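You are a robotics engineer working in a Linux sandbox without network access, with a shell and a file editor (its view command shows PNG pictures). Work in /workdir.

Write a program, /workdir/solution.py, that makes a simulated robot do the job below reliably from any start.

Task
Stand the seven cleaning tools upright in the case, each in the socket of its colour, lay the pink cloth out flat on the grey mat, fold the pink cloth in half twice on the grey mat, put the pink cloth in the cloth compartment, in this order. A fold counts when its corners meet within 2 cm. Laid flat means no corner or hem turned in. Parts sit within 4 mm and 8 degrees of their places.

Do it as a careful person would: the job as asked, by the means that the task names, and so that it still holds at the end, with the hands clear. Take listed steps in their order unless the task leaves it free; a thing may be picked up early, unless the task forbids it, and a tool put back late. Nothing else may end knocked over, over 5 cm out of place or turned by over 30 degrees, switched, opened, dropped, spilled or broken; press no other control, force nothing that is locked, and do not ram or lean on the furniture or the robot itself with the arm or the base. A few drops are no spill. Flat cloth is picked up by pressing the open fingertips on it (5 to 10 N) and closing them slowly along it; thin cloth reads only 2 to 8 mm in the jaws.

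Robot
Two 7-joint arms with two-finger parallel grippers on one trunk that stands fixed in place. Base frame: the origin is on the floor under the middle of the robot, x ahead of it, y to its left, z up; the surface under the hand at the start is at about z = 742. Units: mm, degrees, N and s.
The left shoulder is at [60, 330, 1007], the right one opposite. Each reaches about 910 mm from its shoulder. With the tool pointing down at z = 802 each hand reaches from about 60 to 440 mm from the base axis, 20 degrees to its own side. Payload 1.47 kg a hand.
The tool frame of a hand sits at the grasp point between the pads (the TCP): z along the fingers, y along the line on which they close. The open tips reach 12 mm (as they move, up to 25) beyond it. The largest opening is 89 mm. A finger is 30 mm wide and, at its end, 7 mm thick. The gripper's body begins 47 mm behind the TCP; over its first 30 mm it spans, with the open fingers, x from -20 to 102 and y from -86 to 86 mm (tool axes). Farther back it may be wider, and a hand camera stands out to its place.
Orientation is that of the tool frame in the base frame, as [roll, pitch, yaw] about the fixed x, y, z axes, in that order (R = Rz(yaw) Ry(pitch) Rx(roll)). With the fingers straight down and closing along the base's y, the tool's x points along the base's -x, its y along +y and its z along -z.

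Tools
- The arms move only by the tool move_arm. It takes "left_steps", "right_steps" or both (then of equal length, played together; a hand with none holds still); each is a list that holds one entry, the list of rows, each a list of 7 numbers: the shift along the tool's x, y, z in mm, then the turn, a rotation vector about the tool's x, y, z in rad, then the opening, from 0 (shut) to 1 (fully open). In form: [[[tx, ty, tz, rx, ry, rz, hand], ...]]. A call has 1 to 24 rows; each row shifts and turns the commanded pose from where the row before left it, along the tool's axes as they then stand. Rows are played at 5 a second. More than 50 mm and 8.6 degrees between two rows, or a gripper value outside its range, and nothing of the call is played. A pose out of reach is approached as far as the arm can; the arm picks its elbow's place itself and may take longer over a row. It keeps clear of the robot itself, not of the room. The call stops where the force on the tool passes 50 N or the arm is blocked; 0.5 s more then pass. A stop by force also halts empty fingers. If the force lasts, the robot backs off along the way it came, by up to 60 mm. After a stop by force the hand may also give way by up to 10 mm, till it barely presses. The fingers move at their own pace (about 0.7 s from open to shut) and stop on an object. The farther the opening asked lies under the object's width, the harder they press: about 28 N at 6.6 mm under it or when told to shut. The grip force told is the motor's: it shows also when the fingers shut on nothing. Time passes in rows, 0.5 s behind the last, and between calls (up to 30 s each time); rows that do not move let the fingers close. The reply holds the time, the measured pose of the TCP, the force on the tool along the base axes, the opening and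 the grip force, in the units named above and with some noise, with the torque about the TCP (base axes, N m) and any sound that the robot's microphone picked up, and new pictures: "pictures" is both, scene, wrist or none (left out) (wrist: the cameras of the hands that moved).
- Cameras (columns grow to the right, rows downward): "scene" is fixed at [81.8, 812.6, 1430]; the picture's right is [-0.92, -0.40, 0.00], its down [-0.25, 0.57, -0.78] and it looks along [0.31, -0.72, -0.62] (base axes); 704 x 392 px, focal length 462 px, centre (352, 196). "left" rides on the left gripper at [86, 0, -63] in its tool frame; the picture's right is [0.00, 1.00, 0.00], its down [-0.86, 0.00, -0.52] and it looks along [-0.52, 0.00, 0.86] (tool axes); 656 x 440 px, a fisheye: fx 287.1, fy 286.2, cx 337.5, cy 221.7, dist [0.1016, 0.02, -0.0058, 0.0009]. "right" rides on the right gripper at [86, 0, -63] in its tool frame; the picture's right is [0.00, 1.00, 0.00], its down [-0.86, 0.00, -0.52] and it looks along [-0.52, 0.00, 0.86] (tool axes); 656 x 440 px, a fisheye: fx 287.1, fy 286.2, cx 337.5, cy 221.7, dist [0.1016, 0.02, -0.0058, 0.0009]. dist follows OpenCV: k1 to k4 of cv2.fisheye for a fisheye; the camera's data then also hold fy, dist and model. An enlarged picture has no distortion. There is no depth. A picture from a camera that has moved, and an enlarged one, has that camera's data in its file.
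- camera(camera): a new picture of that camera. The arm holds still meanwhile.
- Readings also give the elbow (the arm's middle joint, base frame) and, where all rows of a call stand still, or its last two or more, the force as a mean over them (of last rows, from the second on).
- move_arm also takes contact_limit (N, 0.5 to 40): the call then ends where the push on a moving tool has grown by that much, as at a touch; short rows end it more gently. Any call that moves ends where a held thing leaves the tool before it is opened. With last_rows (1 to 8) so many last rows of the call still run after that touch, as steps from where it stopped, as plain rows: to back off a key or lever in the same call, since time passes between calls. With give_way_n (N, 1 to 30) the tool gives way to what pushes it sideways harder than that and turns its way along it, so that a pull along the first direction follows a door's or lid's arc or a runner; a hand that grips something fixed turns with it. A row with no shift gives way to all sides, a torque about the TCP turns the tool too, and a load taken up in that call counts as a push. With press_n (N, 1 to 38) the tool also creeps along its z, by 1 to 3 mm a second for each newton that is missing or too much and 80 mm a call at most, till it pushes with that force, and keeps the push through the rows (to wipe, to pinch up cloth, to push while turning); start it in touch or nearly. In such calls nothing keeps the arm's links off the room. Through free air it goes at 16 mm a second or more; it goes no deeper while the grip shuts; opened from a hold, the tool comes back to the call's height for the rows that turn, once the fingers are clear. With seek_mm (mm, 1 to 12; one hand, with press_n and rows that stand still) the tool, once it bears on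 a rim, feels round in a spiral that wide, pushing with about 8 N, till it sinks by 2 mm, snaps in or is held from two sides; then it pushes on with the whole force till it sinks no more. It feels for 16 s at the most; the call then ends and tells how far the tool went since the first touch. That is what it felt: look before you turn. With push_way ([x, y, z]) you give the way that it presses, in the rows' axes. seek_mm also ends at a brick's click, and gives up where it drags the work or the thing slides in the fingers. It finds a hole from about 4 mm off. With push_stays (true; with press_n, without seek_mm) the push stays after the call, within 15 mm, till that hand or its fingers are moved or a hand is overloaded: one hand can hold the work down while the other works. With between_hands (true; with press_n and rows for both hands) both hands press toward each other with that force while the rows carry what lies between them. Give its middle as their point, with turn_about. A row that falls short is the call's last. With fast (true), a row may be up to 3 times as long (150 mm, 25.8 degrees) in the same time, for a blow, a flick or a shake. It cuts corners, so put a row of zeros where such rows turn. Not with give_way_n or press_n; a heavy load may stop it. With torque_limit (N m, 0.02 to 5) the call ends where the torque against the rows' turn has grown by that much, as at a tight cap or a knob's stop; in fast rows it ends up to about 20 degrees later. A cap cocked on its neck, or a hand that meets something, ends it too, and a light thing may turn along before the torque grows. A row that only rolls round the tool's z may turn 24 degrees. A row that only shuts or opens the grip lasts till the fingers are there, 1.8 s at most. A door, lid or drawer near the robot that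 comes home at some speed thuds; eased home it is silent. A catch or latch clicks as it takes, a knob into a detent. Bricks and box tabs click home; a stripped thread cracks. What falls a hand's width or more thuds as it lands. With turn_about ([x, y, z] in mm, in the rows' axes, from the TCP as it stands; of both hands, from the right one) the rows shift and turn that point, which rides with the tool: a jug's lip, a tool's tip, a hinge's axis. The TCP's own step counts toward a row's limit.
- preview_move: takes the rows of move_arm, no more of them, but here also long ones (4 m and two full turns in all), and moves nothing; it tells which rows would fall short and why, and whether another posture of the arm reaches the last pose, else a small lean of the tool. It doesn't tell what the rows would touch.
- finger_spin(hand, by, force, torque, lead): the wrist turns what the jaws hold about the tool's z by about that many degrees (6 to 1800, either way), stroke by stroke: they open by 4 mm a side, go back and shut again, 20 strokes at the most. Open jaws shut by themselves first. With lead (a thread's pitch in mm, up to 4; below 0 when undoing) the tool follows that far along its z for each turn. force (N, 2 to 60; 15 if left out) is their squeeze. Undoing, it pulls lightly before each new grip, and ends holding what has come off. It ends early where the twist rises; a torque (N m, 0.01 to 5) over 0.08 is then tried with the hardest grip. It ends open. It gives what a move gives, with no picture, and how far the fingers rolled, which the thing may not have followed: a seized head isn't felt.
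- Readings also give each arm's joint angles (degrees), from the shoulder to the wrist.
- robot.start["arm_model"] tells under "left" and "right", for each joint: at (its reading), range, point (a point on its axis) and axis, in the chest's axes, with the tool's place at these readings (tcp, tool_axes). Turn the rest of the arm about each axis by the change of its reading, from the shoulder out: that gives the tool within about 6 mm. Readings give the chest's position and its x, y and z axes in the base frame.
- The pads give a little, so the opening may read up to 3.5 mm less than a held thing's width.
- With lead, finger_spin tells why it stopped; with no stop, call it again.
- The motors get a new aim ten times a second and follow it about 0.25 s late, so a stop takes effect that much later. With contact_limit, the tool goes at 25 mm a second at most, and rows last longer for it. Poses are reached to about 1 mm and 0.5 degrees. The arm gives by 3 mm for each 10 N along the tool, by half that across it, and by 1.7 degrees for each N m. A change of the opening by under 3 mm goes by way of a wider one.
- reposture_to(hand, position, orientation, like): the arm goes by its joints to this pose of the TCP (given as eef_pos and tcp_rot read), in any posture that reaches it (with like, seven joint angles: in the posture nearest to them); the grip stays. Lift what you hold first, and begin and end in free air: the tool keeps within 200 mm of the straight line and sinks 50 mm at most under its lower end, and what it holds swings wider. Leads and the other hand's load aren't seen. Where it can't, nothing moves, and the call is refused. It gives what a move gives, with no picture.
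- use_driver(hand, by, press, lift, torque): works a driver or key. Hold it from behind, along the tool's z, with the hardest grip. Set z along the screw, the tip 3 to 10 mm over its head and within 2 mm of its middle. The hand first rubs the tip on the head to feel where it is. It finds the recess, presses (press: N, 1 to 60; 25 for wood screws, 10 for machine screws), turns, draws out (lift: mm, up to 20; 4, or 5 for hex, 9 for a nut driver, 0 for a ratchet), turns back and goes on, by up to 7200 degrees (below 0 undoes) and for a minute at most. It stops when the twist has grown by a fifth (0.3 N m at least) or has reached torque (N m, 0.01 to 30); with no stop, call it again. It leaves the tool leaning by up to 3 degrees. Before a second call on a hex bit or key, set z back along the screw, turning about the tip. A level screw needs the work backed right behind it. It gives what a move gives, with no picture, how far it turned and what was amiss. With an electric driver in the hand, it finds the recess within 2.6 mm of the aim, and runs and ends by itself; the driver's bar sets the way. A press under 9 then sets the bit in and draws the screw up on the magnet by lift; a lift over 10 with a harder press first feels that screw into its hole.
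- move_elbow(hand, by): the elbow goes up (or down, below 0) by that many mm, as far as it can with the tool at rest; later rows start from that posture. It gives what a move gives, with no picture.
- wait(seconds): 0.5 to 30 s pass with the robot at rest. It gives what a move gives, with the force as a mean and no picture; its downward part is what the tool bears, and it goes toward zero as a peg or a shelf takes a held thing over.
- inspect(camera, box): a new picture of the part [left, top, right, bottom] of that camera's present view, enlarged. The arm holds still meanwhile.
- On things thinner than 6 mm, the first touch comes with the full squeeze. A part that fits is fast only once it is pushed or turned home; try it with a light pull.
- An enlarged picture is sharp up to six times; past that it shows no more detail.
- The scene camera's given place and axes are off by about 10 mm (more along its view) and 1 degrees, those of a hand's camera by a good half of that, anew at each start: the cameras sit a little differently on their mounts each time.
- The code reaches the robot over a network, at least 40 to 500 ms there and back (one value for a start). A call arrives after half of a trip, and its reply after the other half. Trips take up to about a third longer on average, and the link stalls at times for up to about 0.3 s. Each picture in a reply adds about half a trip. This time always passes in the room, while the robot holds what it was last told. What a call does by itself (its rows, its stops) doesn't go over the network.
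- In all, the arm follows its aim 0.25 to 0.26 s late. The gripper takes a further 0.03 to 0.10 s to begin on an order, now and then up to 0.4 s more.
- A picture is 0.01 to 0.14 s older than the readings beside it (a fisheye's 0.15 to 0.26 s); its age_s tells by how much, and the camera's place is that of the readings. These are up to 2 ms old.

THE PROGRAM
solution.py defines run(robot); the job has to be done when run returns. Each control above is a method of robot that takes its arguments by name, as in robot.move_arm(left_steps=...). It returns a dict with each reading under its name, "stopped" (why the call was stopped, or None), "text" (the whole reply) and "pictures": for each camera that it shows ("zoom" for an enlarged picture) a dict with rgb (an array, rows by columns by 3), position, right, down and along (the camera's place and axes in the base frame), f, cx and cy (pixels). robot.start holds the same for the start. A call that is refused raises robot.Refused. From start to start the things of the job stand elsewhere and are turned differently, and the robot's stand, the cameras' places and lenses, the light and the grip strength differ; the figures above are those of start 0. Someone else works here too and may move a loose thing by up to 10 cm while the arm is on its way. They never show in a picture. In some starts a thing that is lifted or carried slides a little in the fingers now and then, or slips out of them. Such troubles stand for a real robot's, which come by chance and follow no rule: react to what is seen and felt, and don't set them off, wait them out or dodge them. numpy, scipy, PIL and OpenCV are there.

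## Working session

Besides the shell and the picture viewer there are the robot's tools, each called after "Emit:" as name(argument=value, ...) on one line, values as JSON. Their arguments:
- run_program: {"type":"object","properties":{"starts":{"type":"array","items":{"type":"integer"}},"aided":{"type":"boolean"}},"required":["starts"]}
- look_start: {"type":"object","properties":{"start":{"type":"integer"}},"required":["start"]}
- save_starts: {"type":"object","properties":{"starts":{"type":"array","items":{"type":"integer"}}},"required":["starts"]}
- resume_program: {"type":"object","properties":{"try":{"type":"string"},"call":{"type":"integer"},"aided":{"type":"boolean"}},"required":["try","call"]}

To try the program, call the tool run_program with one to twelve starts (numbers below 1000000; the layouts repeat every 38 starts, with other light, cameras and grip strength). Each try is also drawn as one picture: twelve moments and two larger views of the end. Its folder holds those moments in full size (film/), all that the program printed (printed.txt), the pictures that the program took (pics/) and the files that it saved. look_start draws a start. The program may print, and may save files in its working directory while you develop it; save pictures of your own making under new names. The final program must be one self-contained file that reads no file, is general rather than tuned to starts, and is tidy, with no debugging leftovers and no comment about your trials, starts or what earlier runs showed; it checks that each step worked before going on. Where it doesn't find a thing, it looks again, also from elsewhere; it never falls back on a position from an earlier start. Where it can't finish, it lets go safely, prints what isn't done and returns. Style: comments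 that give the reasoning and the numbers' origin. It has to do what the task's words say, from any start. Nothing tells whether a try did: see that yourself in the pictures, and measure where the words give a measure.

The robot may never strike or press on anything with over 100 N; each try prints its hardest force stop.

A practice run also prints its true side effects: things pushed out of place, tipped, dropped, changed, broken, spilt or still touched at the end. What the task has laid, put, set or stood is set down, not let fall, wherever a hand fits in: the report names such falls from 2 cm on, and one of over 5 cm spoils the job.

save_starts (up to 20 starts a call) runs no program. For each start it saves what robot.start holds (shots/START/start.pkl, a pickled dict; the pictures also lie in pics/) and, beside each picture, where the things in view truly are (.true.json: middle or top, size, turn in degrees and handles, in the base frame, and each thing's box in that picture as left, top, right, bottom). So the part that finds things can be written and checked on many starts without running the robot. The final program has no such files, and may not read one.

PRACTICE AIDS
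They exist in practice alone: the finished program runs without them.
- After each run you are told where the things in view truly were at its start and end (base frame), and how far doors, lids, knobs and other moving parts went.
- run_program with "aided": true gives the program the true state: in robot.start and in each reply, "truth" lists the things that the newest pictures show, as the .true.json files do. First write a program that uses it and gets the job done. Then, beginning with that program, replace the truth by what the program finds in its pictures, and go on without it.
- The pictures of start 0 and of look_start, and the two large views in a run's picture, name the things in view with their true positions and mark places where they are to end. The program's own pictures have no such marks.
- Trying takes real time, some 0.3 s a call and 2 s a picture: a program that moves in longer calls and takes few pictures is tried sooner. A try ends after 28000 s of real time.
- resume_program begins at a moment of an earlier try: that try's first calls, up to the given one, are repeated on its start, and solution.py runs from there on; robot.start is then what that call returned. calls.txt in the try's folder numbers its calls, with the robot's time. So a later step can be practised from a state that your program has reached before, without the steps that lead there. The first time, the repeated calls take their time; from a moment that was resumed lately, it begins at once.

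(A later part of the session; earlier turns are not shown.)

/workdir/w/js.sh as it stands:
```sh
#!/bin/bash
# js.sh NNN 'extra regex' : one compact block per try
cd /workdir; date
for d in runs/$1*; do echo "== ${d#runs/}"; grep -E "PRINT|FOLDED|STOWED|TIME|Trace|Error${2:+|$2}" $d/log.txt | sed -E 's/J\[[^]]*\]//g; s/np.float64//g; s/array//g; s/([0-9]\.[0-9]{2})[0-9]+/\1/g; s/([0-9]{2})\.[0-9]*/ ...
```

Emit:
run_program(starts=[38,40,41,43,49,51,55,58,60,63,71,74], aided=true)

```text
start 38: the program ran to its end; ended at 773 s after 458 calls; force stops 0; side effects: none; picture: runs/077_start38/film.png
truly, at the start (base frame, mm): black kit case middle [540.0, 179.0, 755.0], turned 2.0 degrees; blue screen spray middle [298.0, 127.0, 788.0], turned -58.0 degrees; red air duster middle [310.0, 374.0, 792.0], turned -61.0 degrees; purple dropper bottle middle [314.0, 265.0, 779.0], turned 150.0 degrees; yellow keyboard brush middle [262.0, 317.0, 783.0], turned -74.0 degrees; green gel pot middle [362.0, 463.0, 768.0], turned -102.0 degrees; orange swab tube middle [295.0, 69.0, 782.0], turned -18.0 degrees; teal lens pen middle [287.0, 18.0, 780.0], turned -5.0 degrees; pink cloth middle [400.0, -199.0, 762.0], its own corners [[334.0, -134.0, 757.0], [370.0, -204.0, 743.0], [356.0, -232.0, 774.0], [461.0, -152.0, 743.0]], 22% lying open; grey mat top [410.0, -155.0, 742.0], turned -90.0 degrees; cloth compartment top [595.0, 181.0, 746.0], turned 2.0 degrees; light switch rocker middle [736.0, -330.0, 1143.0], turned to 7.0 degrees (shut -7.0, open 7.0)
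truly, at the end (base frame, mm): black kit case middle [537.0, 178.0, 755.0], turned 2.0 degrees; blue screen spray middle [414.0, 235.0, 794.0], turned -24.0 degrees; red air duster middle [416.0, 173.0, 798.0], turned -27.0 degrees; purple dropper bottle middle [419.0, 113.0, 785.0], turned 86.0 degrees; yellow keyboard brush middle [467.0, 245.0, 789.0], turned -57.0 degrees; green gel pot middle [467.0, 199.0, 774.0], turned -139.0 degrees; orange swab tube middle [470.0, 149.0, 788.0], turned -43.0 degrees; teal lens pen middle [472.0, 107.0, 784.0], turned 35.0 degrees; pink cloth middle [514.0, -200.0, 750.0], its own corners [[593.0, -343.0, 741.0], [458.0, -247.0, 767.0], [370.0, -96.0, 749.0], [567.0, -76.0, 743.0]], 48% lying open; grey mat top [410.0, -155.0, 742.0], turned -90.0 degrees; cloth compartment top [592.0, 180.0, 746.0], turned 2.0 degrees; light switch rocker middle [736.0, -330.0, 1143.0], turned to 7.0 degrees (shut -7.0, open 7.0)
truly, parts that move: light switch rocker turns from -7 (shut) to 7 (open) degrees: 7 at the start, 7 to 7 on the way, 7 at the end

start 40: the program ran to its end; ended at 830 s after 423 calls; force stops 0; side effects: none; picture: runs/077_start40/film.png
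truly, at the start (base frame, mm): black kit case middle [669.0, 285.0, 755.0], turned 95.0 degrees; blue screen spray middle [388.0, 422.0, 788.0], turned 140.0 degrees; red air duster middle [393.0, 69.0, 792.0], turned -86.0 degrees; purple dropper bottle middle [438.0, 153.0, 779.0], turned 37.0 degrees; yellow keyboard brush middle [468.0, 254.0, 783.0], turned -109.0 degrees; green gel pot middle [459.0, 370.0, 768.0], turned 162.0 degrees; orange swab tube middle [512.0, 222.0, 782.0], turned 167.0 degrees; teal lens pen middle [386.0, 183.0, 778.0], turned 171.0 degrees; pink cloth middle [533.0, -195.0, 762.0], its own corners [[459.0, -138.0, 757.0], [520.0, -186.0, 743.0], [504.0, -253.0, 762.0], [578.0, -103.0, 743.0]], 29% lying open; grey mat top [510.0, -155.0, 742.0], turned -90.0 degrees; cloth compartment top [663.0, 340.0, 746.0], turned 95.0 degrees
truly, at the end (base frame, mm): black kit case middle [664.0, 284.0, 755.0], turned 94.0 degrees; blue screen spray middle [612.0, 158.0, 794.0], turned 85.0 degrees; red air duster middle [673.0, 161.0, 798.0], turned -20.0 degrees; purple dropper bottle middle [736.0, 167.0, 785.0], turned 30.0 degrees; yellow keyboard brush middle [601.0, 209.0, 789.0], turned -96.0 degrees; green gel pot middle [646.0, 213.0, 774.0], turned 145.0 degrees; orange swab tube middle [696.0, 217.0, 788.0], turned 174.0 degrees; teal lens pen middle [737.0, 220.0, 784.0], turned 158.0 degrees; pink cloth middle [658.0, 335.0, 750.0], its own corners [[733.0, 292.0, 755.0], [739.0, 287.0, 747.0], [737.0, 287.0, 749.0], [733.0, 288.0, 753.0]], 24% lying open; grey mat top [510.0, -155.0, 742.0], turned -90.0 degrees; cloth compartment top [661.0, 339.0, 746.0], turned 94.0 degrees; teal t-shirt middle [338.0, 836.0, 784.0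], its own corners (two of the hem, then the upper outer ends) [[245.0, 828.0, 744.0], [349.0, 855.0, 742.0], [258.0, 708.0, 752.0], [270.0, 896.0, 741.0]], the middle of its top edge [449.0, 804.0, 744.0], 12% lying open
truly, parts that move: light switch rocker turns from -7 (shut) to 7 (open) degrees: 7 at the start, 7 to 7 on the way, 7 at the end

start 41: the program ran to its end; ended at 672 s after 404 calls; force stops 0; side effects: none; picture: runs/077_start41/film.png
truly, at the start (base frame, mm): black kit case middle [672.0, 315.0, 755.0], turned 13.0 degrees; blue screen spray middle [553.0, 66.0, 788.0], turned 11.0 degrees; red air duster middle [450.0, 151.0, 792.0], turned -50.0 degrees; purple dropper bottle middle [428.0, -56.0, 781.0], turned -80.0 degrees; yellow keyboard brush middle [443.0, 336.0, 783.0], turned -77.0 degrees; green gel pot middle [453.0, 438.0, 768.0], turned 4.0 degrees; orange swab tube middle [562.0, 144.0, 782.0], turned -163.0 degrees; teal lens pen middle [466.0, 382.0, 778.0], turned -94.0 degrees; pink cloth middle [561.0, -197.0, 761.0], its own corners [[505.0, -134.0, 760.0], [548.0, -186.0, 743.0], [507.0, -233.0, 763.0], [634.0, -123.0, 743.0]], 28% lying open; grey mat top [560.0, -155.0, 742.0], turned -90.0 degrees; cloth compartment top [726.0, 327.0, 746.0], turned 13.0 degrees
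truly, at the end (base frame, mm): black kit case middle [671.0, 314.0, 755.0], turned 13.0 degrees; blue screen spray middle [538.0, 346.0, 794.0], turned 41.0 degrees; red air duster middle [551.0, 287.0, 798.0], turned -75.0 degrees; purple dropper bottle middle [566.0, 227.0, 785.0], turned -58.0 degrees; yellow keyboard brush middle [589.0, 366.0, 789.0], turned -164.0 degrees; green gel pot middle [599.0, 322.0, 774.0], turned -61.0 degrees; orange swab tube middle [608.0, 273.0, 788.0], turned 156.0 degrees; teal lens pen middle [620.0, 231.0, 784.0], turned -111.0 degrees; pink cloth middle [728.0, 309.0, 756.0], its own corners [[749.0, 402.0, 748.0], [745.0, 384.0, 747.0], [757.0, 399.0, 747.0], [761.0, 393.0, 751.0]], 24% lying open; grey mat top [560.0, -155.0, 742.0], turned -90.0 degrees; cloth compartment top [724.0, 326.0, 746.0], turned 13.0 degrees
truly, parts that move: light switch rocker turns from -7 (shut) to 7 (open) degrees: 7 at the start, 7 to 7 on the way, 7 at the end

start 43: the program ran to its end; ended at 788 s after 432 calls; force stops 0; side effects: none; picture: runs/077_start43/film.png
truly, at the start (base frame, mm): black kit case middle [719.0, 250.0, 755.0], turned 79.0 degrees; blue screen spray middle [391.0, -15.0, 790.0], turned 78.0 degrees; red air duster middle [469.0, 352.0, 792.0], turned 9.0 degrees; purple dropper bottle middle [466.0, 104.0, 779.0], turned 108.0 degrees; yellow keyboard brush middle [528.0, 201.0, 783.0], turned -69.0 degrees; green gel pot middle [456.0, 187.0, 768.0], turned -11.0 degrees; orange swab tube middle [517.0, 92.0, 782.0], turned -8.0 degrees; teal lens pen middle [386.0, 180.0, 778.0], turned 68.0 degrees; pink cloth middle [586.0, -175.0, 761.0], its own corners [[544.0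, -101.0, 759.0], [581.0, -163.0, 743.0], [524.0, -189.0, 769.0], [678.0, -117.0, 743.0]], 27% lying open; grey mat top [560.0, -155.0, 742.0], turned -90.0 degrees; cloth compartment top [729.0, 304.0, 746.0], turned 79.0 degrees
truly, at the end (base frame, mm): black kit case middle [719.0, 250.0, 755.0], turned 79.0 degrees; blue screen spray middle [636.0, 140.0, 794.0], turned 71.0 degrees; red air duster middle [695.0, 130.0, 798.0], turned 17.0 degrees; purple dropper bottle middle [758.0, 118.0, 785.0], turned 119.0 degrees; yellow keyboard brush middle [639.0, 193.0, 789.0], turned -67.0 degrees; green gel pot middle [683.0, 187.0, 774.0], turned -5.0 degrees; orange swab tube middle [732.0, 176.0, 788.0], turned 7.0 degrees; teal lens pen middle [773.0, 169.0, 784.0], turned 75.0 degrees; pink cloth middle [726.0, 302.0, 752.0], its own corners [[781.0, 235.0, 756.0], [779.0, 227.0, 747.0], [776.0, 224.0, 752.0], [781.0, 231.0, 755.0]], 23% lying open; grey mat top [560.0, -155.0, 742.0], turned -90.0 degrees; cloth compartment top [729.0, 304.0, 746.0], turned 79.0 degrees; teal t-shirt middle [388.0, 836.0, 784.0], its own corners (two of the hem, then the upper outer ends) [[295.0, 828.0, 744.0], [399.0, 855.0, 742.0], [308.0, 708.0, 752.0], [320.0, 896.0, 741.0]], the middle of its top edge [499.0, 804.0, 744.0], 12% lying open
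truly, parts that move: light switch rocker turns from -7 (shut) to 7 (open) degrees: 7 at the start, 7 to 7 on the way, 7 at the end

start 49: the program ran to its end; ended at 777 s after 435 calls; force stops 0; side effects: none; picture: runs/077_start49/film.png
truly, at the start (base frame, mm): black kit case middle [752.0, 428.0, 755.0], turned -96.0 degrees; blue screen spray middle [471.0, 375.0, 788.0], turned 94.0 degrees; red air duster middle [535.0, 472.0, 792.0], turned 56.0 degrees; purple dropper bottle middle [509.0, 177.0, 781.0], turned 13.0 degrees; yellow keyboard brush middle [452.0, 460.0, 783.0], turned -55.0 degrees; green gel pot middle [463.0, 653.0, 768.0], turned 159.0 degrees; orange swab tube middle [476.0, 262.0, 782.0], turned -103.0 degrees; teal lens pen middle [528.0, 328.0, 778.0], turned 57.0 degrees; pink cloth middle [613.0, 65.0, 763.0], its own corners [[540.0, 122.0, 769.0], [594.0, 78.0, 743.0], [584.0, 11.0, 776.0], [631.0, 164.0, 743.0]], 28% lying open; grey mat top [610.0, 45.0, 742.0], turned -90.0 degrees; cloth compartment top [746.0, 373.0, 746.0], turned -96.0 degrees
truly, at the end (base frame, mm): black kit case middle [749.0, 424.0, 755.0], turned -95.0 degrees; blue screen spray middle [820.0, 540.0, 794.0], turned 104.0 degrees; red air duster middle [760.0, 545.0, 798.0], turned 56.0 degrees; purple dropper bottle middle [696.0, 550.0, 785.0], turned 52.0 degrees; yellow keyboard brush middle [825.0, 487.0, 789.0], turned -55.0 degrees; green gel pot middle [778.0, 492.0, 774.0], turned 134.0 degrees; orange swab tube middle [728.0, 494.0, 788.0], turned -86.0 degrees; teal lens pen middle [686.0, 498.0, 784.0], turned 86.0 degrees; pink cloth middle [612.0, 37.0, 744.0], its own corners [[749.0,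 -101.0, 743.0], [476.0, -92.0, 743.0], [478.0, 172.0, 743.0], [750.0, 173.0, 750.0]], 99% lying open; grey mat top [610.0, 45.0, 742.0], turned -90.0 degrees; cloth compartment top [745.0, 369.0, 746.0], turned -95.0 degrees; light switch rocker middle [936.0, -130.0, 1143.0], turned to 7.0 degrees (shut -7.0, open 7.0)
truly, parts that move: light switch rocker turns from -7 (shut) to 7 (open) degrees: 7 at the start, 7 to 7 on the way, 7 at the end

start 51: the program ran to its end; ended at 850 s after 515 calls; force stops 0; side effects: none; picture: runs/077_start51/film.png
truly, at the start (base frame, mm): black kit case middle [453.0, 232.0, 755.0], turned 76.0 degrees; blue screen spray middle [208.0, 323.0, 788.0], turned -143.0 degrees; red air duster middle [268.0, 383.0, 792.0], turned 92.0 degrees; purple dropper bottle middle [267.0, -41.0, 781.0], turned 11.0 degrees; yellow keyboard brush middle [278.0, 230.0, 783.0], turned -114.0 degrees; green gel pot middle [246.0, 460.0, 768.0], turned -11.0 degrees; orange swab tube middle [226.0, 146.0, 782.0], turned 165.0 degrees; teal lens pen middle [368.0, 444.0, 778.0], turned -131.0 degrees; pink cloth middle [458.0, -181.0, 762.0], its own corners [[370.0, -141.0, 752.0], [430.0, -186.0, 743.0], [493.0, -313.0, 749.0], [516.0, -101.0, 743.0]], 32% lying open; grey mat top [410.0, -155.0, 742.0], turned -90.0 degrees; cloth compartment top [466.0, 285.0, 746.0], turned 76.0 degrees; light switch rocker middle [736.0, -330.0, 1143.0], turned to 7.0 degrees (shut -7.0, open 7.0)
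truly, at the end (base frame, mm): black kit case middle [453.0, 232.0, 755.0], turned 76.0 degrees; blue screen spray middle [363.0, 129.0, 794.0], turned -164.0 degrees; red air duster middle [421.0, 114.0, 798.0], turned 33.0 degrees; purple dropper bottle middle [483.0, 99.0, 785.0], turned 43.0 degrees; yellow keyboard brush middle [369.0, 182.0, 789.0], turned 166.0 degrees; green gel pot middle [413.0, 170.0, 774.0], turned -14.0 degrees; orange swab tube middle [462.0, 159.0, 788.0], turned 95.0 degrees; teal lens pen middle [503.0, 147.0, 784.0], turned 143.0 degrees; pink cloth middle [306.0, -197.0, 752.0], its own corners [[301.0, -50.0, 756.0], [381.0, -170.0, 743.0], [324.0, -325.0, 745.0], [410.0, -250.0, 756.0]], 36% lying open; grey mat top [410.0, -155.0, 742.0], turned -90.0 degrees; cloth compartment top [466.0, 285.0, 746.0], turned 76.0 degrees; light switch rocker middle [736.0, -330.0, 1143.0], turned to 7.0 degrees (shut -7.0, open 7.0); teal t-shirt middle [238.0, 836.0, 784.0], its own corners (two of the hem, then the upper outer ends) [[145.0, 828.0, 744.0], [249.0, 855.0, 742.0], [158.0, 708.0, 752.0], [170.0, 896.0, 741.0]], the middle of its top edge [349.0, 804.0, 744.0], 12% lying open
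truly, parts that move: light switch rocker turns from -7 (shut) to 7 (open) degrees: 7 at the start, 7 to 7 on the way, 7 at the end

start 55: the program ran to its end; ended at 812 s after 489 calls; force stops 0; side effects: none; picture: runs/077_start55/film.png
truly, at the start (base frame, mm): black kit case middle [671.0, 318.0, 755.0], turned -41.0 degrees; blue screen spray middle [417.0, 430.0, 788.0], turned 94.0 degrees; red air duster middle [430.0, 203.0, 792.0], turned -61.0 degrees; purple dropper bottle middle [439.0, -44.0, 781.0], turned 37.0 degrees; yellow keyboard brush middle [394.0, 357.0, 783.0], turned -106.0 degrees; green gel pot middle [419.0, 523.0, 768.0], turned -96.0 degrees; orange swab tube middle [489.0, 93.0, 782.0], turned -3.0 degrees; teal lens pen middle [423.0, 139.0, 778.0], turned 175.0 degrees; pink cloth middle [525.0, -74.0, 762.0], its own corners [[440.0, -12.0, 743.0], [513.0, -92.0, 743.0], [486.0, -123.0, 770.0], [533.0, 34.0, 743.0]], 28% lying open; cloth compartment top [713.0, 281.0, 746.0], turned -41.0 degrees; light switch rocker middle [886.0, -280.0, 1143.0], turned to 7.0 degrees (shut -7.0, open 7.0)
truly, at the end (base frame, mm): black kit case middle [671.0, 318.0, 755.0], turned -41.0 degrees; blue screen spray middle [621.0, 445.0, 794.0], turned 84.0 degrees; red air duster middle [580.0, 398.0, 798.0], turned 28.0 degrees; purple dropper bottle middle [539.0, 351.0, 785.0], turned 85.0 degrees; yellow keyboard brush middle [666.0, 416.0, 789.0], turned -74.0 degrees; green gel pot middle [635.0, 379.0, 774.0], turned -117.0 degrees; orange swab tube middle [604.0, 344.0, 788.0], turned 62.0 degrees; teal lens pen middle [575.0, 311.0, 784.0], turned -145.0 degrees; pink cloth middle [475.0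, -135.0, 745.0], its own corners [[357.0, -269.0, 750.0], [601.0, -249.0, 753.0], [596.0, 11.0, 743.0], [387.0, -14.0, 752.0]], 86% lying open; grey mat top [560.0, -105.0, 742.0], turned -90.0 degrees; cloth compartment top [713.0, 281.0, 746.0], turned -41.0 degrees; light switch rocker middle [886.0, -280.0, 1143.0], turned to 7.0 degrees (shut -7.0, open 7.0)
truly, parts that move: light switch rocker turns from -7 (shut) to 7 (open) degrees: 7 at the start, 7 to 7 on the way, 7 at the end

start 58: the program ran to its end; ended at 761 s after 463 calls; force stops 0; side effects: none; picture: runs/077_start58/film.png
truly, at the start (base frame, mm): black kit case middle [596.0, 301.0, 755.0], turned -83.0 degrees; blue screen spray middle [421.0, 372.0, 788.0], turned 165.0 degrees; red air duster middle [411.0, 81.0, 792.0], turned 168.0 degrees; purple dropper bottle middle [338.0, 266.0, 779.0], turned -152.0 degrees; yellow keyboard brush middle [366.0, 358.0, 783.0], turned -117.0 degrees; green gel pot middle [330.0, 411.0, 768.0], turned -79.0 degrees; orange swab tube middle [400.0, 421.0, 782.0], turned -84.0 degrees; teal lens pen middle [401.0, 143.0, 778.0], turned -138.0 degrees; pink cloth middle [499.0, -134.0, 761.0], its own corners [[475.0, -41.0, 752.0], [491.0, -126.0, 743.0], [444.0, -161.0, 743.0], [577.0, -92.0, 744.0]], 24% lying open; grey mat top [510.0, -155.0, 742.0], turned -90.0 degrees; cloth compartment top [602.0, 246.0, 746.0], turned -83.0 degrees
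truly, at the end (base frame, mm): black kit case middle [592.0, 300.0, 755.0], turned -83.0 degrees; blue screen spray middle [639.0, 428.0, 794.0], turned 160.0 degrees; red air duster middle [578.0, 420.0, 798.0], turned -52.0 degrees; purple dropper bottle middle [516.0, 413.0, 785.0], turned -129.0 degrees; yellow keyboard brush middle [652.0, 376.0, 789.0], turned -119.0 degrees; green gel pot middle [606.0, 371.0, 774.0], turned -28.0 degrees; orange swab tube middle [559.0, 365.0, 788.0], turned -96.0 degrees; teal lens pen middle [515.0, 359.0, 784.0], turned -64.0 degrees; pink cloth middle [596.0, 246.0, 754.0], its own corners [[648.0, 319.0, 747.0], [657.0, 315.0, 752.0], [658.0, 312.0, 755.0], [655.0, 305.0, 756.0]], 24% lying open; grey mat top [510.0, -155.0, 742.0], turned -90.0 degrees; cloth compartment top [599.0, 246.0, 746.0], turned -83.0 degrees; teal t-shirt middle [339.0, 836.0, 784.0], its own corners (two of the hem, then the upper outer ends) [[245.0, 828.0, 744.0], [349.0, 855.0, 742.0], [258.0, 708.0, 752.0], [270.0, 896.0, 741.0]], the middle of its top edge [449.0, 804.0, 744.0], 12% lying open

start 60: the program ran to its end; ended at 873 s after 478 calls; force stops 0; side effects: none; picture: runs/077_start60/film.png
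truly, at the start (base frame, mm): black kit case middle [748.0, 220.0, 755.0], turned 12.0 degrees; blue screen spray middle [466.0, 206.0, 788.0], turned -58.0 degrees; red air duster middle [613.0, 378.0, 792.0], turned 85.0 degrees; purple dropper bottle middle [470.0, 378.0, 779.0], turned 137.0 degrees; yellow keyboard brush middle [520.0, 229.0, 783.0], turned -53.0 degrees; green gel pot middle [457.0, 457.0, 768.0], turned 148.0 degrees; orange swab tube middle [481.0, 85.0, 782.0], turned -151.0 degrees; teal lens pen middle [554.0, 402.0, 778.0], turned -142.0 degrees; pink cloth middle [583.0, -103.0, 762.0], its own corners [[494.0, -73.0, 752.0], [556.0, -118.0, 743.0], [572.0, -158.0, 754.0], [605.0, 0.0, 743.0]], 25% lying open; grey mat top [610.0, -155.0, 742.0], turned -90.0 degrees; cloth compartment top [802.0, 231.0, 746.0], turned 12.0 degrees
truly, at the end (base frame, mm): black kit case middle [748.0, 220.0, 755.0], turned 12.0 degrees; blue screen spray middle [617.0, 255.0, 794.0], turned -48.0 degrees; red air duster middle [628.0, 194.0, 798.0], turned 25.0 degrees; purple dropper bottle middle [642.0, 134.0, 785.0], turned 111.0 degrees; yellow keyboard brush middle [665.0, 273.0, 789.0], turned -116.0 degrees; green gel pot middle [675.0, 229.0, 774.0], turned 107.0 degrees; orange swab tube middle [686.0, 181.0, 788.0], turned 176.0 degrees; teal lens pen middle [696.0, 138.0, 784.0], turned -168.0 degrees; pink cloth middle [792.0, 240.0, 755.0], its own corners [[833.0, 316.0, 762.0], [833.0, 309.0, 750.0], [850.0, 314.0, 752.0], [837.0, 314.0, 761.0]], 22% lying open; grey mat top [610.0, -155.0, 742.0], turned -90.0 degrees; cloth compartment top [802.0, 231.0, 746.0], turned 12.0 degrees; teal t-shirt middle [439.0, 836.0, 784.0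], its own corners (two of the hem, then the upper outer ends) [[345.0, 828.0, 744.0], [449.0, 855.0, 742.0], [358.0, 708.0, 752.0], [370.0, 896.0, 741.0]], the middle of its top edge [549.0, 804.0, 744.0], 12% lying open
truly, parts that move: light switch rocker turns from -7 (shut) to 7 (open) degrees: 7 at the start, 7 to 7 on the way, 7 at the end

start 63: the program ran to its end; ended at 931 s after 515 calls; force stops 0; side effects: none; picture: runs/077_start63/film.png
truly, at the start (base frame, mm): black kit case middle [766.0, 273.0, 755.0], turned -172.0 degrees; blue screen spray middle [532.0, 129.0, 788.0], turned -131.0 degrees; red air duster middle [592.0, 456.0, 792.0], turned -19.0 degrees; purple dropper bottle middle [470.0, 150.0, 779.0], turned -161.0 degrees; yellow keyboard brush middle [477.0, 300.0, 783.0], turned -87.0 degrees; green gel pot middle [449.0, 447.0, 768.0], turned -50.0 degrees; orange swab tube middle [427.0, -25.0, 784.0], turned 48.0 degrees; teal lens pen middle [523.0, 457.0, 778.0], turned -74.0 degrees; pink cloth middle [582.0, -167.0, 763.0], its own corners [[527.0, -100.0, 751.0], [574.0, -160.0, 743.0], [543.0, -211.0, 755.0], [613.0, -87.0, 743.0]], 26% lying open; grey mat top [610.0, -105.0, 742.0], turned -90.0 degrees; cloth compartment top [712.0, 265.0, 746.0], turned -172.0 degrees
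truly, at the end (base frame, mm): black kit case middle [766.0, 273.0, 755.0], turned -172.0 degrees; blue screen spray middle [896.0, 229.0, 794.0], turned -55.0 degrees; red air duster middle [886.0, 291.0, 798.0], turned 15.0 degrees; purple dropper bottle middle [877.0, 352.0, 785.0], turned 175.0 degrees; yellow keyboard brush middle [844.0, 215.0, 789.0], turned -89.0 degrees; green gel pot middle [836.0, 260.0, 774.0], turned -44.0 degrees; orange swab tube middle [830.0, 310.0, 788.0], turned 118.0 degrees; teal lens pen middle [824.0, 351.0, 784.0], turned -87.0 degrees; pink cloth middle [582.0, -167.0, 763.0], its own corners [[527.0, -100.0, 751.0], [574.0, -160.0, 743.0], [543.0, -211.0, 755.0], [613.0, -87.0, 743.0]], 26% lying open; grey mat top [610.0, -105.0, 742.0], turned -90.0 degrees; cloth compartment top [711.0, 266.0, 746.0], turned -172.0 degrees; light switch rocker middle [936.0, -280.0, 1143.0], turned to 7.0 degrees (shut -7.0, open 7.0)
truly, parts that move: light switch rocker turns from -7 (shut) to 7 (open) degrees: 7 at the start, 7 to 7 on the way, 7 at the end

start 71: the program ran to its end; ended at 766 s after 451 calls; force stops 0; side effects: none; picture: runs/077_start71/film.png
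truly, at the start (base frame, mm): black kit case middle [617.0, 152.0, 755.0], turned 3.0 degrees; blue screen spray middle [380.0, -35.0, 790.0], turned 158.0 degrees; red air duster middle [522.0, 459.0, 792.0], turned 172.0 degrees; purple dropper bottle middle [433.0, 317.0, 779.0], turned 95.0 degrees; yellow keyboard brush middle [340.0, 316.0, 783.0], turned -84.0 degrees; green gel pot middle [363.0, 456.0, 768.0], turned -27.0 degrees; orange swab tube middle [626.0, 359.0, 782.0], turned 84.0 degrees; teal lens pen middle [437.0, 436.0, 778.0], turned 15.0 degrees; pink cloth middle [537.0, -139.0, 761.0], its own corners [[465.0, -80.0, 757.0], [519.0, -131.0, 743.0], [493.0, -197.0, 743.0], [601.0, -70.0, 743.0]], 27% lying open; grey mat top [510.0, -155.0, 742.0], turned -90.0 degrees; cloth compartment top [672.0, 156.0, 746.0], turned 3.0 degrees
truly, at the end (base frame, mm): black kit case middle [614.0, 152.0, 755.0], turned 3.0 degrees; blue screen spray middle [490.0, 208.0, 794.0], turned -170.0 degrees; red air duster middle [494.0, 146.0, 798.0], turned 101.0 degrees; purple dropper bottle middle [496.0, 82.0, 785.0], turned 66.0 degrees; yellow keyboard brush middle [543.0, 216.0, 789.0], turned -164.0 degrees; green gel pot middle [545.0, 171.0, 774.0], turned -68.0 degrees; orange swab tube middle [548.0, 121.0, 788.0], turned 9.0 degrees; teal lens pen middle [550.0, 80.0, 784.0], turned -29.0 degrees; pink cloth middle [662.0, 161.0, 755.0], its own corners [[736.0, 220.0, 750.0], [722.0, 223.0, 748.0], [721.0, 219.0, 755.0], [727.0, 218.0, 747.0]], 24% lying open; grey mat top [510.0, -155.0, 742.0], turned -90.0 degrees; cloth compartment top [669.0, 155.0, 746.0], turned 3.0 degrees; teal t-shirt middle [338.0, 836.0, 784.0], its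 own corners (two of the hem, then the upper outer ends) [[245.0, 828.0, 744.0], [349.0, 855.0, 742.0], [258.0, 708.0, 752.0], [270.0, 896.0, 741.0]], the middle of its top edge [449.0, 804.0, 744.0], 12% lying open
truly, parts that move: light switch rocker turns from -7 (shut) to 7 (open) degrees: 7 at the start, 7 to 7 on the way, 7 at the end

start 74: the program ran to its end; ended at 940 s after 573 calls; force stops 1, the hardest at 50 N; side effects: none; picture: runs/077_start74/film.png
truly, at the start (base frame, mm): black kit case middle [648.0, 271.0, 755.0], turned -99.0 degrees; blue screen spray middle [566.0, 38.0, 790.0], turned 18.0 degrees; red air duster middle [611.0, 476.0, 792.0], turned 30.0 degrees; purple dropper bottle middle [456.0, -54.0, 755.0], turned 121.0 degrees; yellow keyboard brush middle [463.0, 378.0, 783.0], turned -122.0 degrees; green gel pot middle [504.0, 498.0, 768.0], turned 95.0 degrees; orange swab tube middle [443.0, 312.0, 782.0], turned 113.0 degrees; teal lens pen middle [453.0, 230.0, 778.0], turned -149.0 degrees; pink cloth middle [547.0, -131.0, 761.0], its own corners [[485.0, -69.0, 743.0], [532.0, -159.0, 743.0], [560.0, -160.0, 762.0], [540.0, -50.0, 743.0]], 27% lying open; grey mat top [610.0, -105.0, 742.0], turned -90.0 degrees; cloth compartment top [639.0, 217.0, 746.0], turned -99.0 degrees
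truly, at the end (base frame, mm): black kit case middle [648.0, 271.0, 755.0], turned -99.0 degrees; blue screen spray middle [728.0, 382.0, 794.0], turned 93.0 degrees; red air duster middle [668.0, 392.0, 798.0], turned 28.0 degrees; purple dropper bottle middle [607.0, 402.0, 785.0], turned 49.0 degrees; yellow keyboard brush middle [728.0, 329.0, 789.0], turned -151.0 degrees; green gel pot middle [682.0, 335.0, 774.0], turned 74.0 degrees; orange swab tube middle [634.0, 344.0, 788.0], turned 117.0 degrees; teal lens pen middle [592.0, 349.0, 784.0], turned -111.0 degrees; pink cloth middle [631.0, 215.0, 751.0], its own corners [[707.0, 269.0, 749.0], [699.0, 264.0, 756.0], [706.0, 266.0, 751.0], [708.0, 265.0, 750.0]], 26% lying open; grey mat top [610.0, -105.0, 742.0], turned -90.0 degrees; cloth compartment top [639.0, 217.0, 746.0], turned -99.0 degrees
truly, parts that move: light switch rocker turns from -7 (shut) to 7 (open) degrees: 7 at the start, 7 to 7 on the way, 7 at the end
```

```bash
cd /workdir; W=130 w/js.sh 077 'scooped|ed\?|\] (flat|anchor|end|taut)'
```

```text
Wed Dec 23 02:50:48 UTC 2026
== 077_start38
[218] flat? 0.23 [162 172 71 176] [9.3 20 10 30]
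[231] anchor R 1 [437 -265]
[259] taut 300 256
[274] flat? 0.51 [203 46 313 308] [24 6.7 2 19]
[287] anchor R 1 [517 -29]
[315] taut 300 303
[331] flat? 0.55 [240 375 219 86] [10 9.8 17 11]
[344] anchor R 1 [536 -16]
[372] taut 300 296
[388] flat? 0.42 [203 297 152 127] [3 0.1 4.6 32]
[401] end [387 -261] [582 -59] ((0.83),(0.04)) 0.55
[401] anchor R -1 [573 -39]
[428] taut 300 250
[448] taut 245 213
[458] flat? 0.48 [23918 23828 249 27] [1.1 23837 17 15]
[458] TIME
== 077_start40
[221] flat? 0.3 [179 91 164 211] [11 21 10 37]
[234] anchor R 1 [540 -129]
[262] taut 300 287
[281] taut 245 220
[291] flat? 0.75 [198 272 222 268] [1.8 2.7 5.3 4.4]
[308] flat? 1.01 [276 276 279 276] [3.9 1.5 1.6 2.5]
[325] flat? 1.02 [277 278 279 278] [3.8 0.3 0.6 0.3]
[352] FOLDED max 3 [[-162,-214,-5],[-163,64,1],[-162,62,3],[-161,-212,-3]] top 14
[358] folded? 1 [123 274 126 276] [5.5 0.4 0.4 3.4]
[362] scooped 2.4 max 2 [[-162,-213,8],[-163,64,1],[-163,62,3],[-162,-212,9]] top 16
[369] FOLDED max 7 [[-157,63,6],[-163,64,1],[-163,63,3],[-157,62,4]] top 15
[373] folded? 2 [127 138 129 139] [0.8 1.1 3.8 0.4]
[406] stowed? [127 136 126 142] [10 2.3 1.7 1] [83 77]
[406] STOWED True ([2,4,5,8,8,11],[13,5,7,11]) [[-51,-67],[-56,-73],[-56,-71],[-55,-67]]
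[423] The kit is packed.
== 077_start41
[212] flat? 0.29 [179 59 179 201] [13 11 4.3 31]
[226] anchor R 1 [589 -132]
[255] taut 300 290
[274] taut 245 231
[284] flat? 0.8 [209 274 234 273] [1.7 0.3 5 2.4]
[301] flat? 1.02 [276 279 277 277] [4.1 1.2 1.5 2.4]
[318] flat? 1.02 [273 279 278 279] [5 0.9 0.8 1.4]
[345] FOLDED max 12 [[-166,-209,-8],[-160,65,1],[-160,60,3],[-155,-212,-4]] top 15
[351] folded? 1 [130 277 124 276] [9.8 3.1 0.6 2.6]
[355] scooped 2.8 max 16 [[-165,-213,0],[-160,65,1],[-161,58,2],[-154,-214,12]] top 17
[361] FOLDED max 13 [[-165,57,8],[-160,65,1],[-160,62,3],[-153,62,11]] top 23
[365] folded? 2 [130 138 134 140] [1.7 1.4 3.2 6.8]
[396] stowed? [135 136 146 122] [1.2 3.1 6.7 0.2] [90 98]
[396] STOWED False ([8,8,15,18,18,19],[6,5,5,9]) [[42,67],[34,51],[49,62],[51,56]]
[404] Traceback (most recent call last):
Traceback (most recent call last):
AttributeError: 'Outline' object has no attribute '_dev'
== 077_start43
[154] Setback: the L arm fell short
[232] flat? 0.28 [187 90 164 191] [8.3 13 5.9 40]
[246] anchor R 1 [633 -122]
[274] taut 300 260
[293] taut 245 224
[303] flat? 0.79 [221 275 230 252] [9 3.4 2.3 4.6]
[320] flat? 1.01 [276 280 277 270] [4.6 0.1 1 3.7]
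[337] flat? 1.02 [272 280 278 277] [5.6 0.6 0.3 3.1]
[364] FOLDED max 10 [[-158,-212,-13],[-159,60,1],[-156,63,1],[-153,-209,-4]] top 13
[370] folded? 1 [125 269 127 274] [8.9 3 0.8 6.3]
[374] scooped 4.1 max 6 [[-157,-217,2],[-159,60,1],[-156,63,1],[-157,-211,3]] top 13
[381] FOLDED max 11 [[-162,60,11],[-159,60,1],[-156,64,2],[-161,58,9]] top 22
[385] folded? 2 [129 137 130 140] [2.1 1.2 1.8 2.2]
[418] stowed? [122 137 128 138] [0.9 0.5 2 2.1] [72 67]
[418] STOWED True ([4,6,9,9,12,12],[14,5,10,13]) [[-56,-62],[-64,-62],[-68,-59],[-60,-63]]
[432] The kit is packed.
== 077_start49
[215] flat? 0.28 [176 201 159 84] [16 12 29 4]
[228] anchor R 1 [603 128]
[256] taut 300 248
[275] taut 245 219
[285] flat? 0.57 [94 267 231 269] [5.2 8.5 17 4.2]
[298] end [486 -178] [641 51] ((1.88),(0.11)) 1.21
[298] end [441 137] [429 -126] ((0.17),(1.02)) 0.57
[298] end [441 137] [440 -137] ((0.17),(0.63)) 0.57
[309] Setback: the cloth is not between the fingers
[323] flat? 0.41 [119 212 170 266] [24 8.8 16 10]
[336] anchor R 1 [628 -46]
[364] taut 300 319
[380] flat? 0.55 [216 343 120 197] [8 3.2 21 10]
[393] end [692 222] [502 22] ((0.09),(0.16)) 1.5
[408] taut 233 236
[418] flat? 0.82 [226 276 222 276] [2.7 2.8 2 5.5]
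[435] flat? 1.01 [274 280 279 275] [7.6 1.3 1.5 6.5]
[435] TIME
== 077_start51
[218] flat? 0.32 [152 84 179 234] [13 19 4.4 12]
[231] anchor R -1 [474 -272]
[258] taut 300 305
[274] flat? 0.41 [127 136 204 334] [0.3 3.8 3.4 3.7]
[287] anchor R 1 [328 -44]
[315] taut 300 267
[331] flat? 0.45 [82 230 274 255] [5 0.4 14 31]
[344] anchor R 1 [531 -8.2]
[372] taut 300 244
[387] flat? 0.37 [162 301 145 134] [22 22 1.4 19]
[401] end [604 -270] [583 -0.8] ((0.92),(0.52)) 0.58
[401] anchor R 1 [551 -35]
[430] taut 300 268
[446] flat? 0.38 [196 310 98 146] [0.8 17 5.4 2.1]
[459] anchor R 1 [530 -28]
[486] taut 300 276
[505] taut 245 259
[515] flat? 0.37 [186 233 36 302] [15 10 3.3 5.6]
[515] TIME
== 077_start55
[211] flat? 0.27 [175 183 132 119] [19 2.1 24 21]
[224] anchor R -1 [572 13]
[252] taut 300 302
[271] taut 245 222
[281] flat? 0.8 [232 264 234 252] [3.1 4.7 7 6.7]
[298] flat? 1 [280 269 276 273] [3 4.7 2.7 8.8]
[315] flat? 1.02 [277 279 276 276] [0.7 5.4 0.6 6.4]
[341] FOLDED max 20 [[-172,60,1],[-155,54,11],[-162,-212,-11],[-160,-214,-13]] top 24
[347] folded? 1 [123 278 143 269] [8.1 1.1 5 4.2]
[347] flat? 0.48 [123 278 143 269] [8.1 1.1 5 4.2]
[360] end [511 -328] [517 -45] ((2.32),(0.05)) 0.23
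[360] end [517 -316] [517 -45] ((1.16),(0.05)) 0.21
[360] anchor R 1 [382 -93]
[387] taut 300 309
[402] flat? 0.49 [67 275 240 273] [1.7 2.2 0.2 11]
[413] Setback: the R arm fell short
[420] flat? 0.49 [71 272 240 273] [1.5 2.8 0.7 11]
[433] anchor R 1 [491 -130]
[460] taut 300 310
[479] taut 245 238
[489] flat? 0.88 [248 273 238 275] [6.9 8.1 6.2 0.5]
[489] TIME
== 077_start58
[184] Setback: stopped in row 7 (L hand): the held thing L the tool; the commanded pose is now the measured one
[265] flat? 0.24 [163 67 156 208] [10 10 4 31]
[278] anchor R -1 [580 -137]
[305] taut 300 284
[325] taut 245 213
[335] flat? 0.83 [211 269 247 278] [2.5 5.2 1.9 4.2]
[352] flat? 1.02 [276 272 280 281] [1.3 7.5 5.8 0.8]
[370] flat? 1.02 [273 278 278 278] [0.5 4.4 3 0]
[396] FOLDED max 7 [[-159,64,1],[-161,64,8],[-161,-213,-6],[-156,-211,-9]] top 25
[403] folded? 1 [126 284 127 279] [7.2 5.7 1.1 1.3]
[407] scooped 2.6 max 11 [[-159,64,1],[-162,62,9],[-162,-216,8],[-155,-214,-1]] top 25
[414] FOLDED max 7 [[-159,62,1],[-163,60,6],[-160,66,7],[-157,61,8]] top 30
[418] folded? 2 [127 139 126 144] [1.4 3.2 0.4 0.3]
[449] stowed? [140 131 144 129] [4.9 11 4.3 2] [67 77]
[449] STOWED True ([4,7,10,11,14,18],[5,10,13,14]) [[-68,57],[-63,65],[-60,66],[-53,62]]
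[463] The kit is packed.
== 077_start60
[213] flat? 0.26 [154 206 179 63] [14 7 27 5.4]
[227] anchor R 1 [571 -33]
[255] taut 300 283
[274] taut 245 219
[284] flat? 0.74 [200 276 221 255] [0.7 3.7 11 1.2]
[301] flat? 1.01 [273 279 278 273] [4 1.2 9.6 2.7]
[318] flat? 1.02 [269 279 280 280] [3.9 0.1 9.6 2.5]
[335] flat? 1.03 [279 277 279 279] [1.8 0.7 10 0.2]
[352] flat? 1.02 [278 278 277 278] [2.9 1 10 1.4]
[369] flat? 1.03 [278 279 278 279] [3.1 1.3 10 1.6]
[386] flat? 1.03 [277 279 279 281] [2.9 0.8 9.3 1.3]
[412] FOLDED max 6 [[-161,-214,-7],[-163,60,1],[-163,63,6],[-158,-210,-3]] top 14
[418] folded? 1 [126 278 126 272] [4.4 2.6 1.2 2.2]
[422] scooped 2.6 max 11 [[-159,-214,11],[-163,60,1],[-163,62,6],[-156,-208,20]] top 20
[428] FOLDED max 8 [[-165,62,9],[-163,61,1],[-163,63,2],[-164,61,7]] top 17
[433] folded? 2 [129 138 128 140] [2.8 1.2 2.4 0.2]
[464] stowed? [127 124 145 131] [4.8 2.2 6.7 1.7] [75 81]
[464] STOWED True ([4,12,13,15,17,19],[20,8,10,19]) [[48,77],[47,70],[65,71],[52,74]]
[478] The kit is packed.
== 077_start63
[77] Setback: the L arm fell short
[157] Setback: the blue screen spray did not go into its socket
[190] Setback: the purple dropper bottle is not between the fingers
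[245] Setback: the teal lens pen did not go into its socket
[295] Setback: the red air duster has shifted too far in the fingers
[329] Setback: the red air duster has shifted too far in the fingers
[363] Setback: the red air duster has shifted too far in the fingers
[515] flat? 0.26 [181 187 145 77] [19 12 25 9.3]
[515] TIME
== 077_start71
[213] flat? 0.27 [198 163 77 186] [6.8 28 2.7 22]
[227] anchor R 1 [525 -230]
[254] taut 300 291
[270] flat? 0.42 [220 372 190 73] [2.8 29 15 13]
[283] anchor R 1 [561 -221]
[311] taut 300 275
[330] taut 245 233
[340] flat? 0.85 [221 269 247 277] [6 2.8 5.2 0.7]
[357] flat? 1.02 [275 277 279 275] [3.2 1.1 0.4 3.5]
[383] FOLDED max 17 [[-159,58,2],[-155,-217,4],[-152,-218,-13],[-162,54,1]] top 21
[390] folded? 1 [125 272 141 273] [7.3 3.8 2.5 7]
[394] scooped 3.3 max 14 [[-159,55,2],[-153,-213,23],[-152,-221,11],[-162,52,1]] top 23
[401] FOLDED max 17 [[-159,55,1],[-157,54,3],[-152,54,15],[-162,52,1]] top 31
[405] folded? 2 [142 137 136 140] [5.7 4.2 2.4 2.4]
[437] stowed? [129 121 147 142] [5.3 1.4 1.6 4.8] [78 74]
[437] STOWED True ([7,8,9,10,14,15],[8,6,13,5]) [[71,60],[57,64],[56,60],[62,59]]
[451] The kit is packed.
== 077_start74
[268] flat? 0.28 [158 168 152 122] [19 25 33 7.1]
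[282] anchor R 1 [547 -95]
[309] taut 300 265
[325] flat? 0.46 [192 103 233 236] [10 2.2 13 0.3]
[338] anchor R 1 [537 -172]
[348] Setback: stopped in row 5 (R hand): the force on the tool passed its limit at 50 N (the readings are from after the stop); t
[359] flat? 0.39 [88 340 148 221] [2.1 2.5 4.4 14]
[373] anchor R 1 [732 -22]
[401] taut 300 322
[420] taut 245 244
[430] flat? 0.81 [229 274 228 271] [18 7.8 2.6 11]
[447] flat? 1.02 [278 280 276 275] [2.6 9 1.6 4.1]
[464] flat? 1.01 [272 277 277 278] [3.1 6.9 0.1 1.8]
[481] flat? 1.02 [278 276 278 279] [0.4 7 0.1 1.6]
[507] FOLDED max 19 [[-155,68,1],[-145,-200,0],[-156,-215,7],[-159,60,1]] top 19
[513] folded? 1 [139 272 138 287] [2.4 1 2.5 9.2]
[517] scooped 2.9 max 19 [[-156,66,1],[-146,-202,6],[-156,-214,18],[-159,59,1]] top 19
[523] FOLDED max 16 [[-156,66,1],[-148,56,9],[-156,69,2],[-158,63,1]] top 23
[528] folded? 2 [144 139 141 142] [1.9 1.4 2.7 4.3]
[559] stowed? [144 132 138 142] [3.2 2.1 0.9 2.3] [77 78]
[559] STOWED True ([2,3,4,8,10,11],[7,14,9,8]) [[-62,59],[-56,52],[-59,59],[-59,61]]
[573] The kit is packed.
```

```bash
cd /workdir
grep -E '^\[34[2-9]' runs/077_start74/log.txt | cut -c1-330; python3 w/mont.py 6 330 $(ls runs/077_start38/[oc]0*.png runs/077_start51/[oc]0*.png)
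```

```text
[343 503s]   . e_arm 3  1r R [ 549.5 -159.3  782.5] F[ 0.   0.5 -0.1] g44.8/0 J[ 40  23 -21 126  33  26 -54]  
[344 504s]   . e_arm 1  1r R [ 548.6 -160.3  774.2] F[-0.1  0.1 -0.3] g44.8/0 J[ 39  24 -20 126  34  24 -55]  
[345 506s]   . e_arm 8 {'press_n': 8.0} 4r R [ 549.8 -159.7  769.1] F[-4.5 -2.9  9.2] M[ 13 -22   1] rot[12.1 -0.1] g45.9/2 J[ 39  25 -20 126  34  24 -55]  
[346 515s]   . e_arm 12 {'press_n': 8.0} 18r R [ 550.6 -157.5  770.5] F[-0.7  1.9  6.7] M[ 8 -6  3] rot[12.2  0.3] g2.8/4 J[ 39  24 -19 126  34  23 -55]  
[347 517s]   . e_arm 4  3r R [ 550.  -158.9  796.5] F[-1.2  0.5  0.1] g2.8/4 J[ 41  21 -22 126  30  26 -51]  
[347 517s] pinched r 2.8 corner [-29.   -9.8  19.3]
[348 518s]   . e_arm 24  3r R [ 562.8 -145.9  874.8] F[-0.7  0.4 -0.7] g2.8/4 J[ 44  14 -26 121  19  38 -42]  stopped in row 5 (right hand): the force on the tool passed its limit at 50 N (the readings are from after the
[348 518s] PRINT Setback: stopped in row 5 (right hand): the force on the tool passed its limit at 50 N (the readings are from after the stop); the commanded pose is now the measured one
[349 519s]   . e_arm 1  1r L [ 355.8  498.7 1029.6] F[-1.   0.   0.9] g88.7/0 J[-10 -28 -16 132  -8  76   3]  
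```

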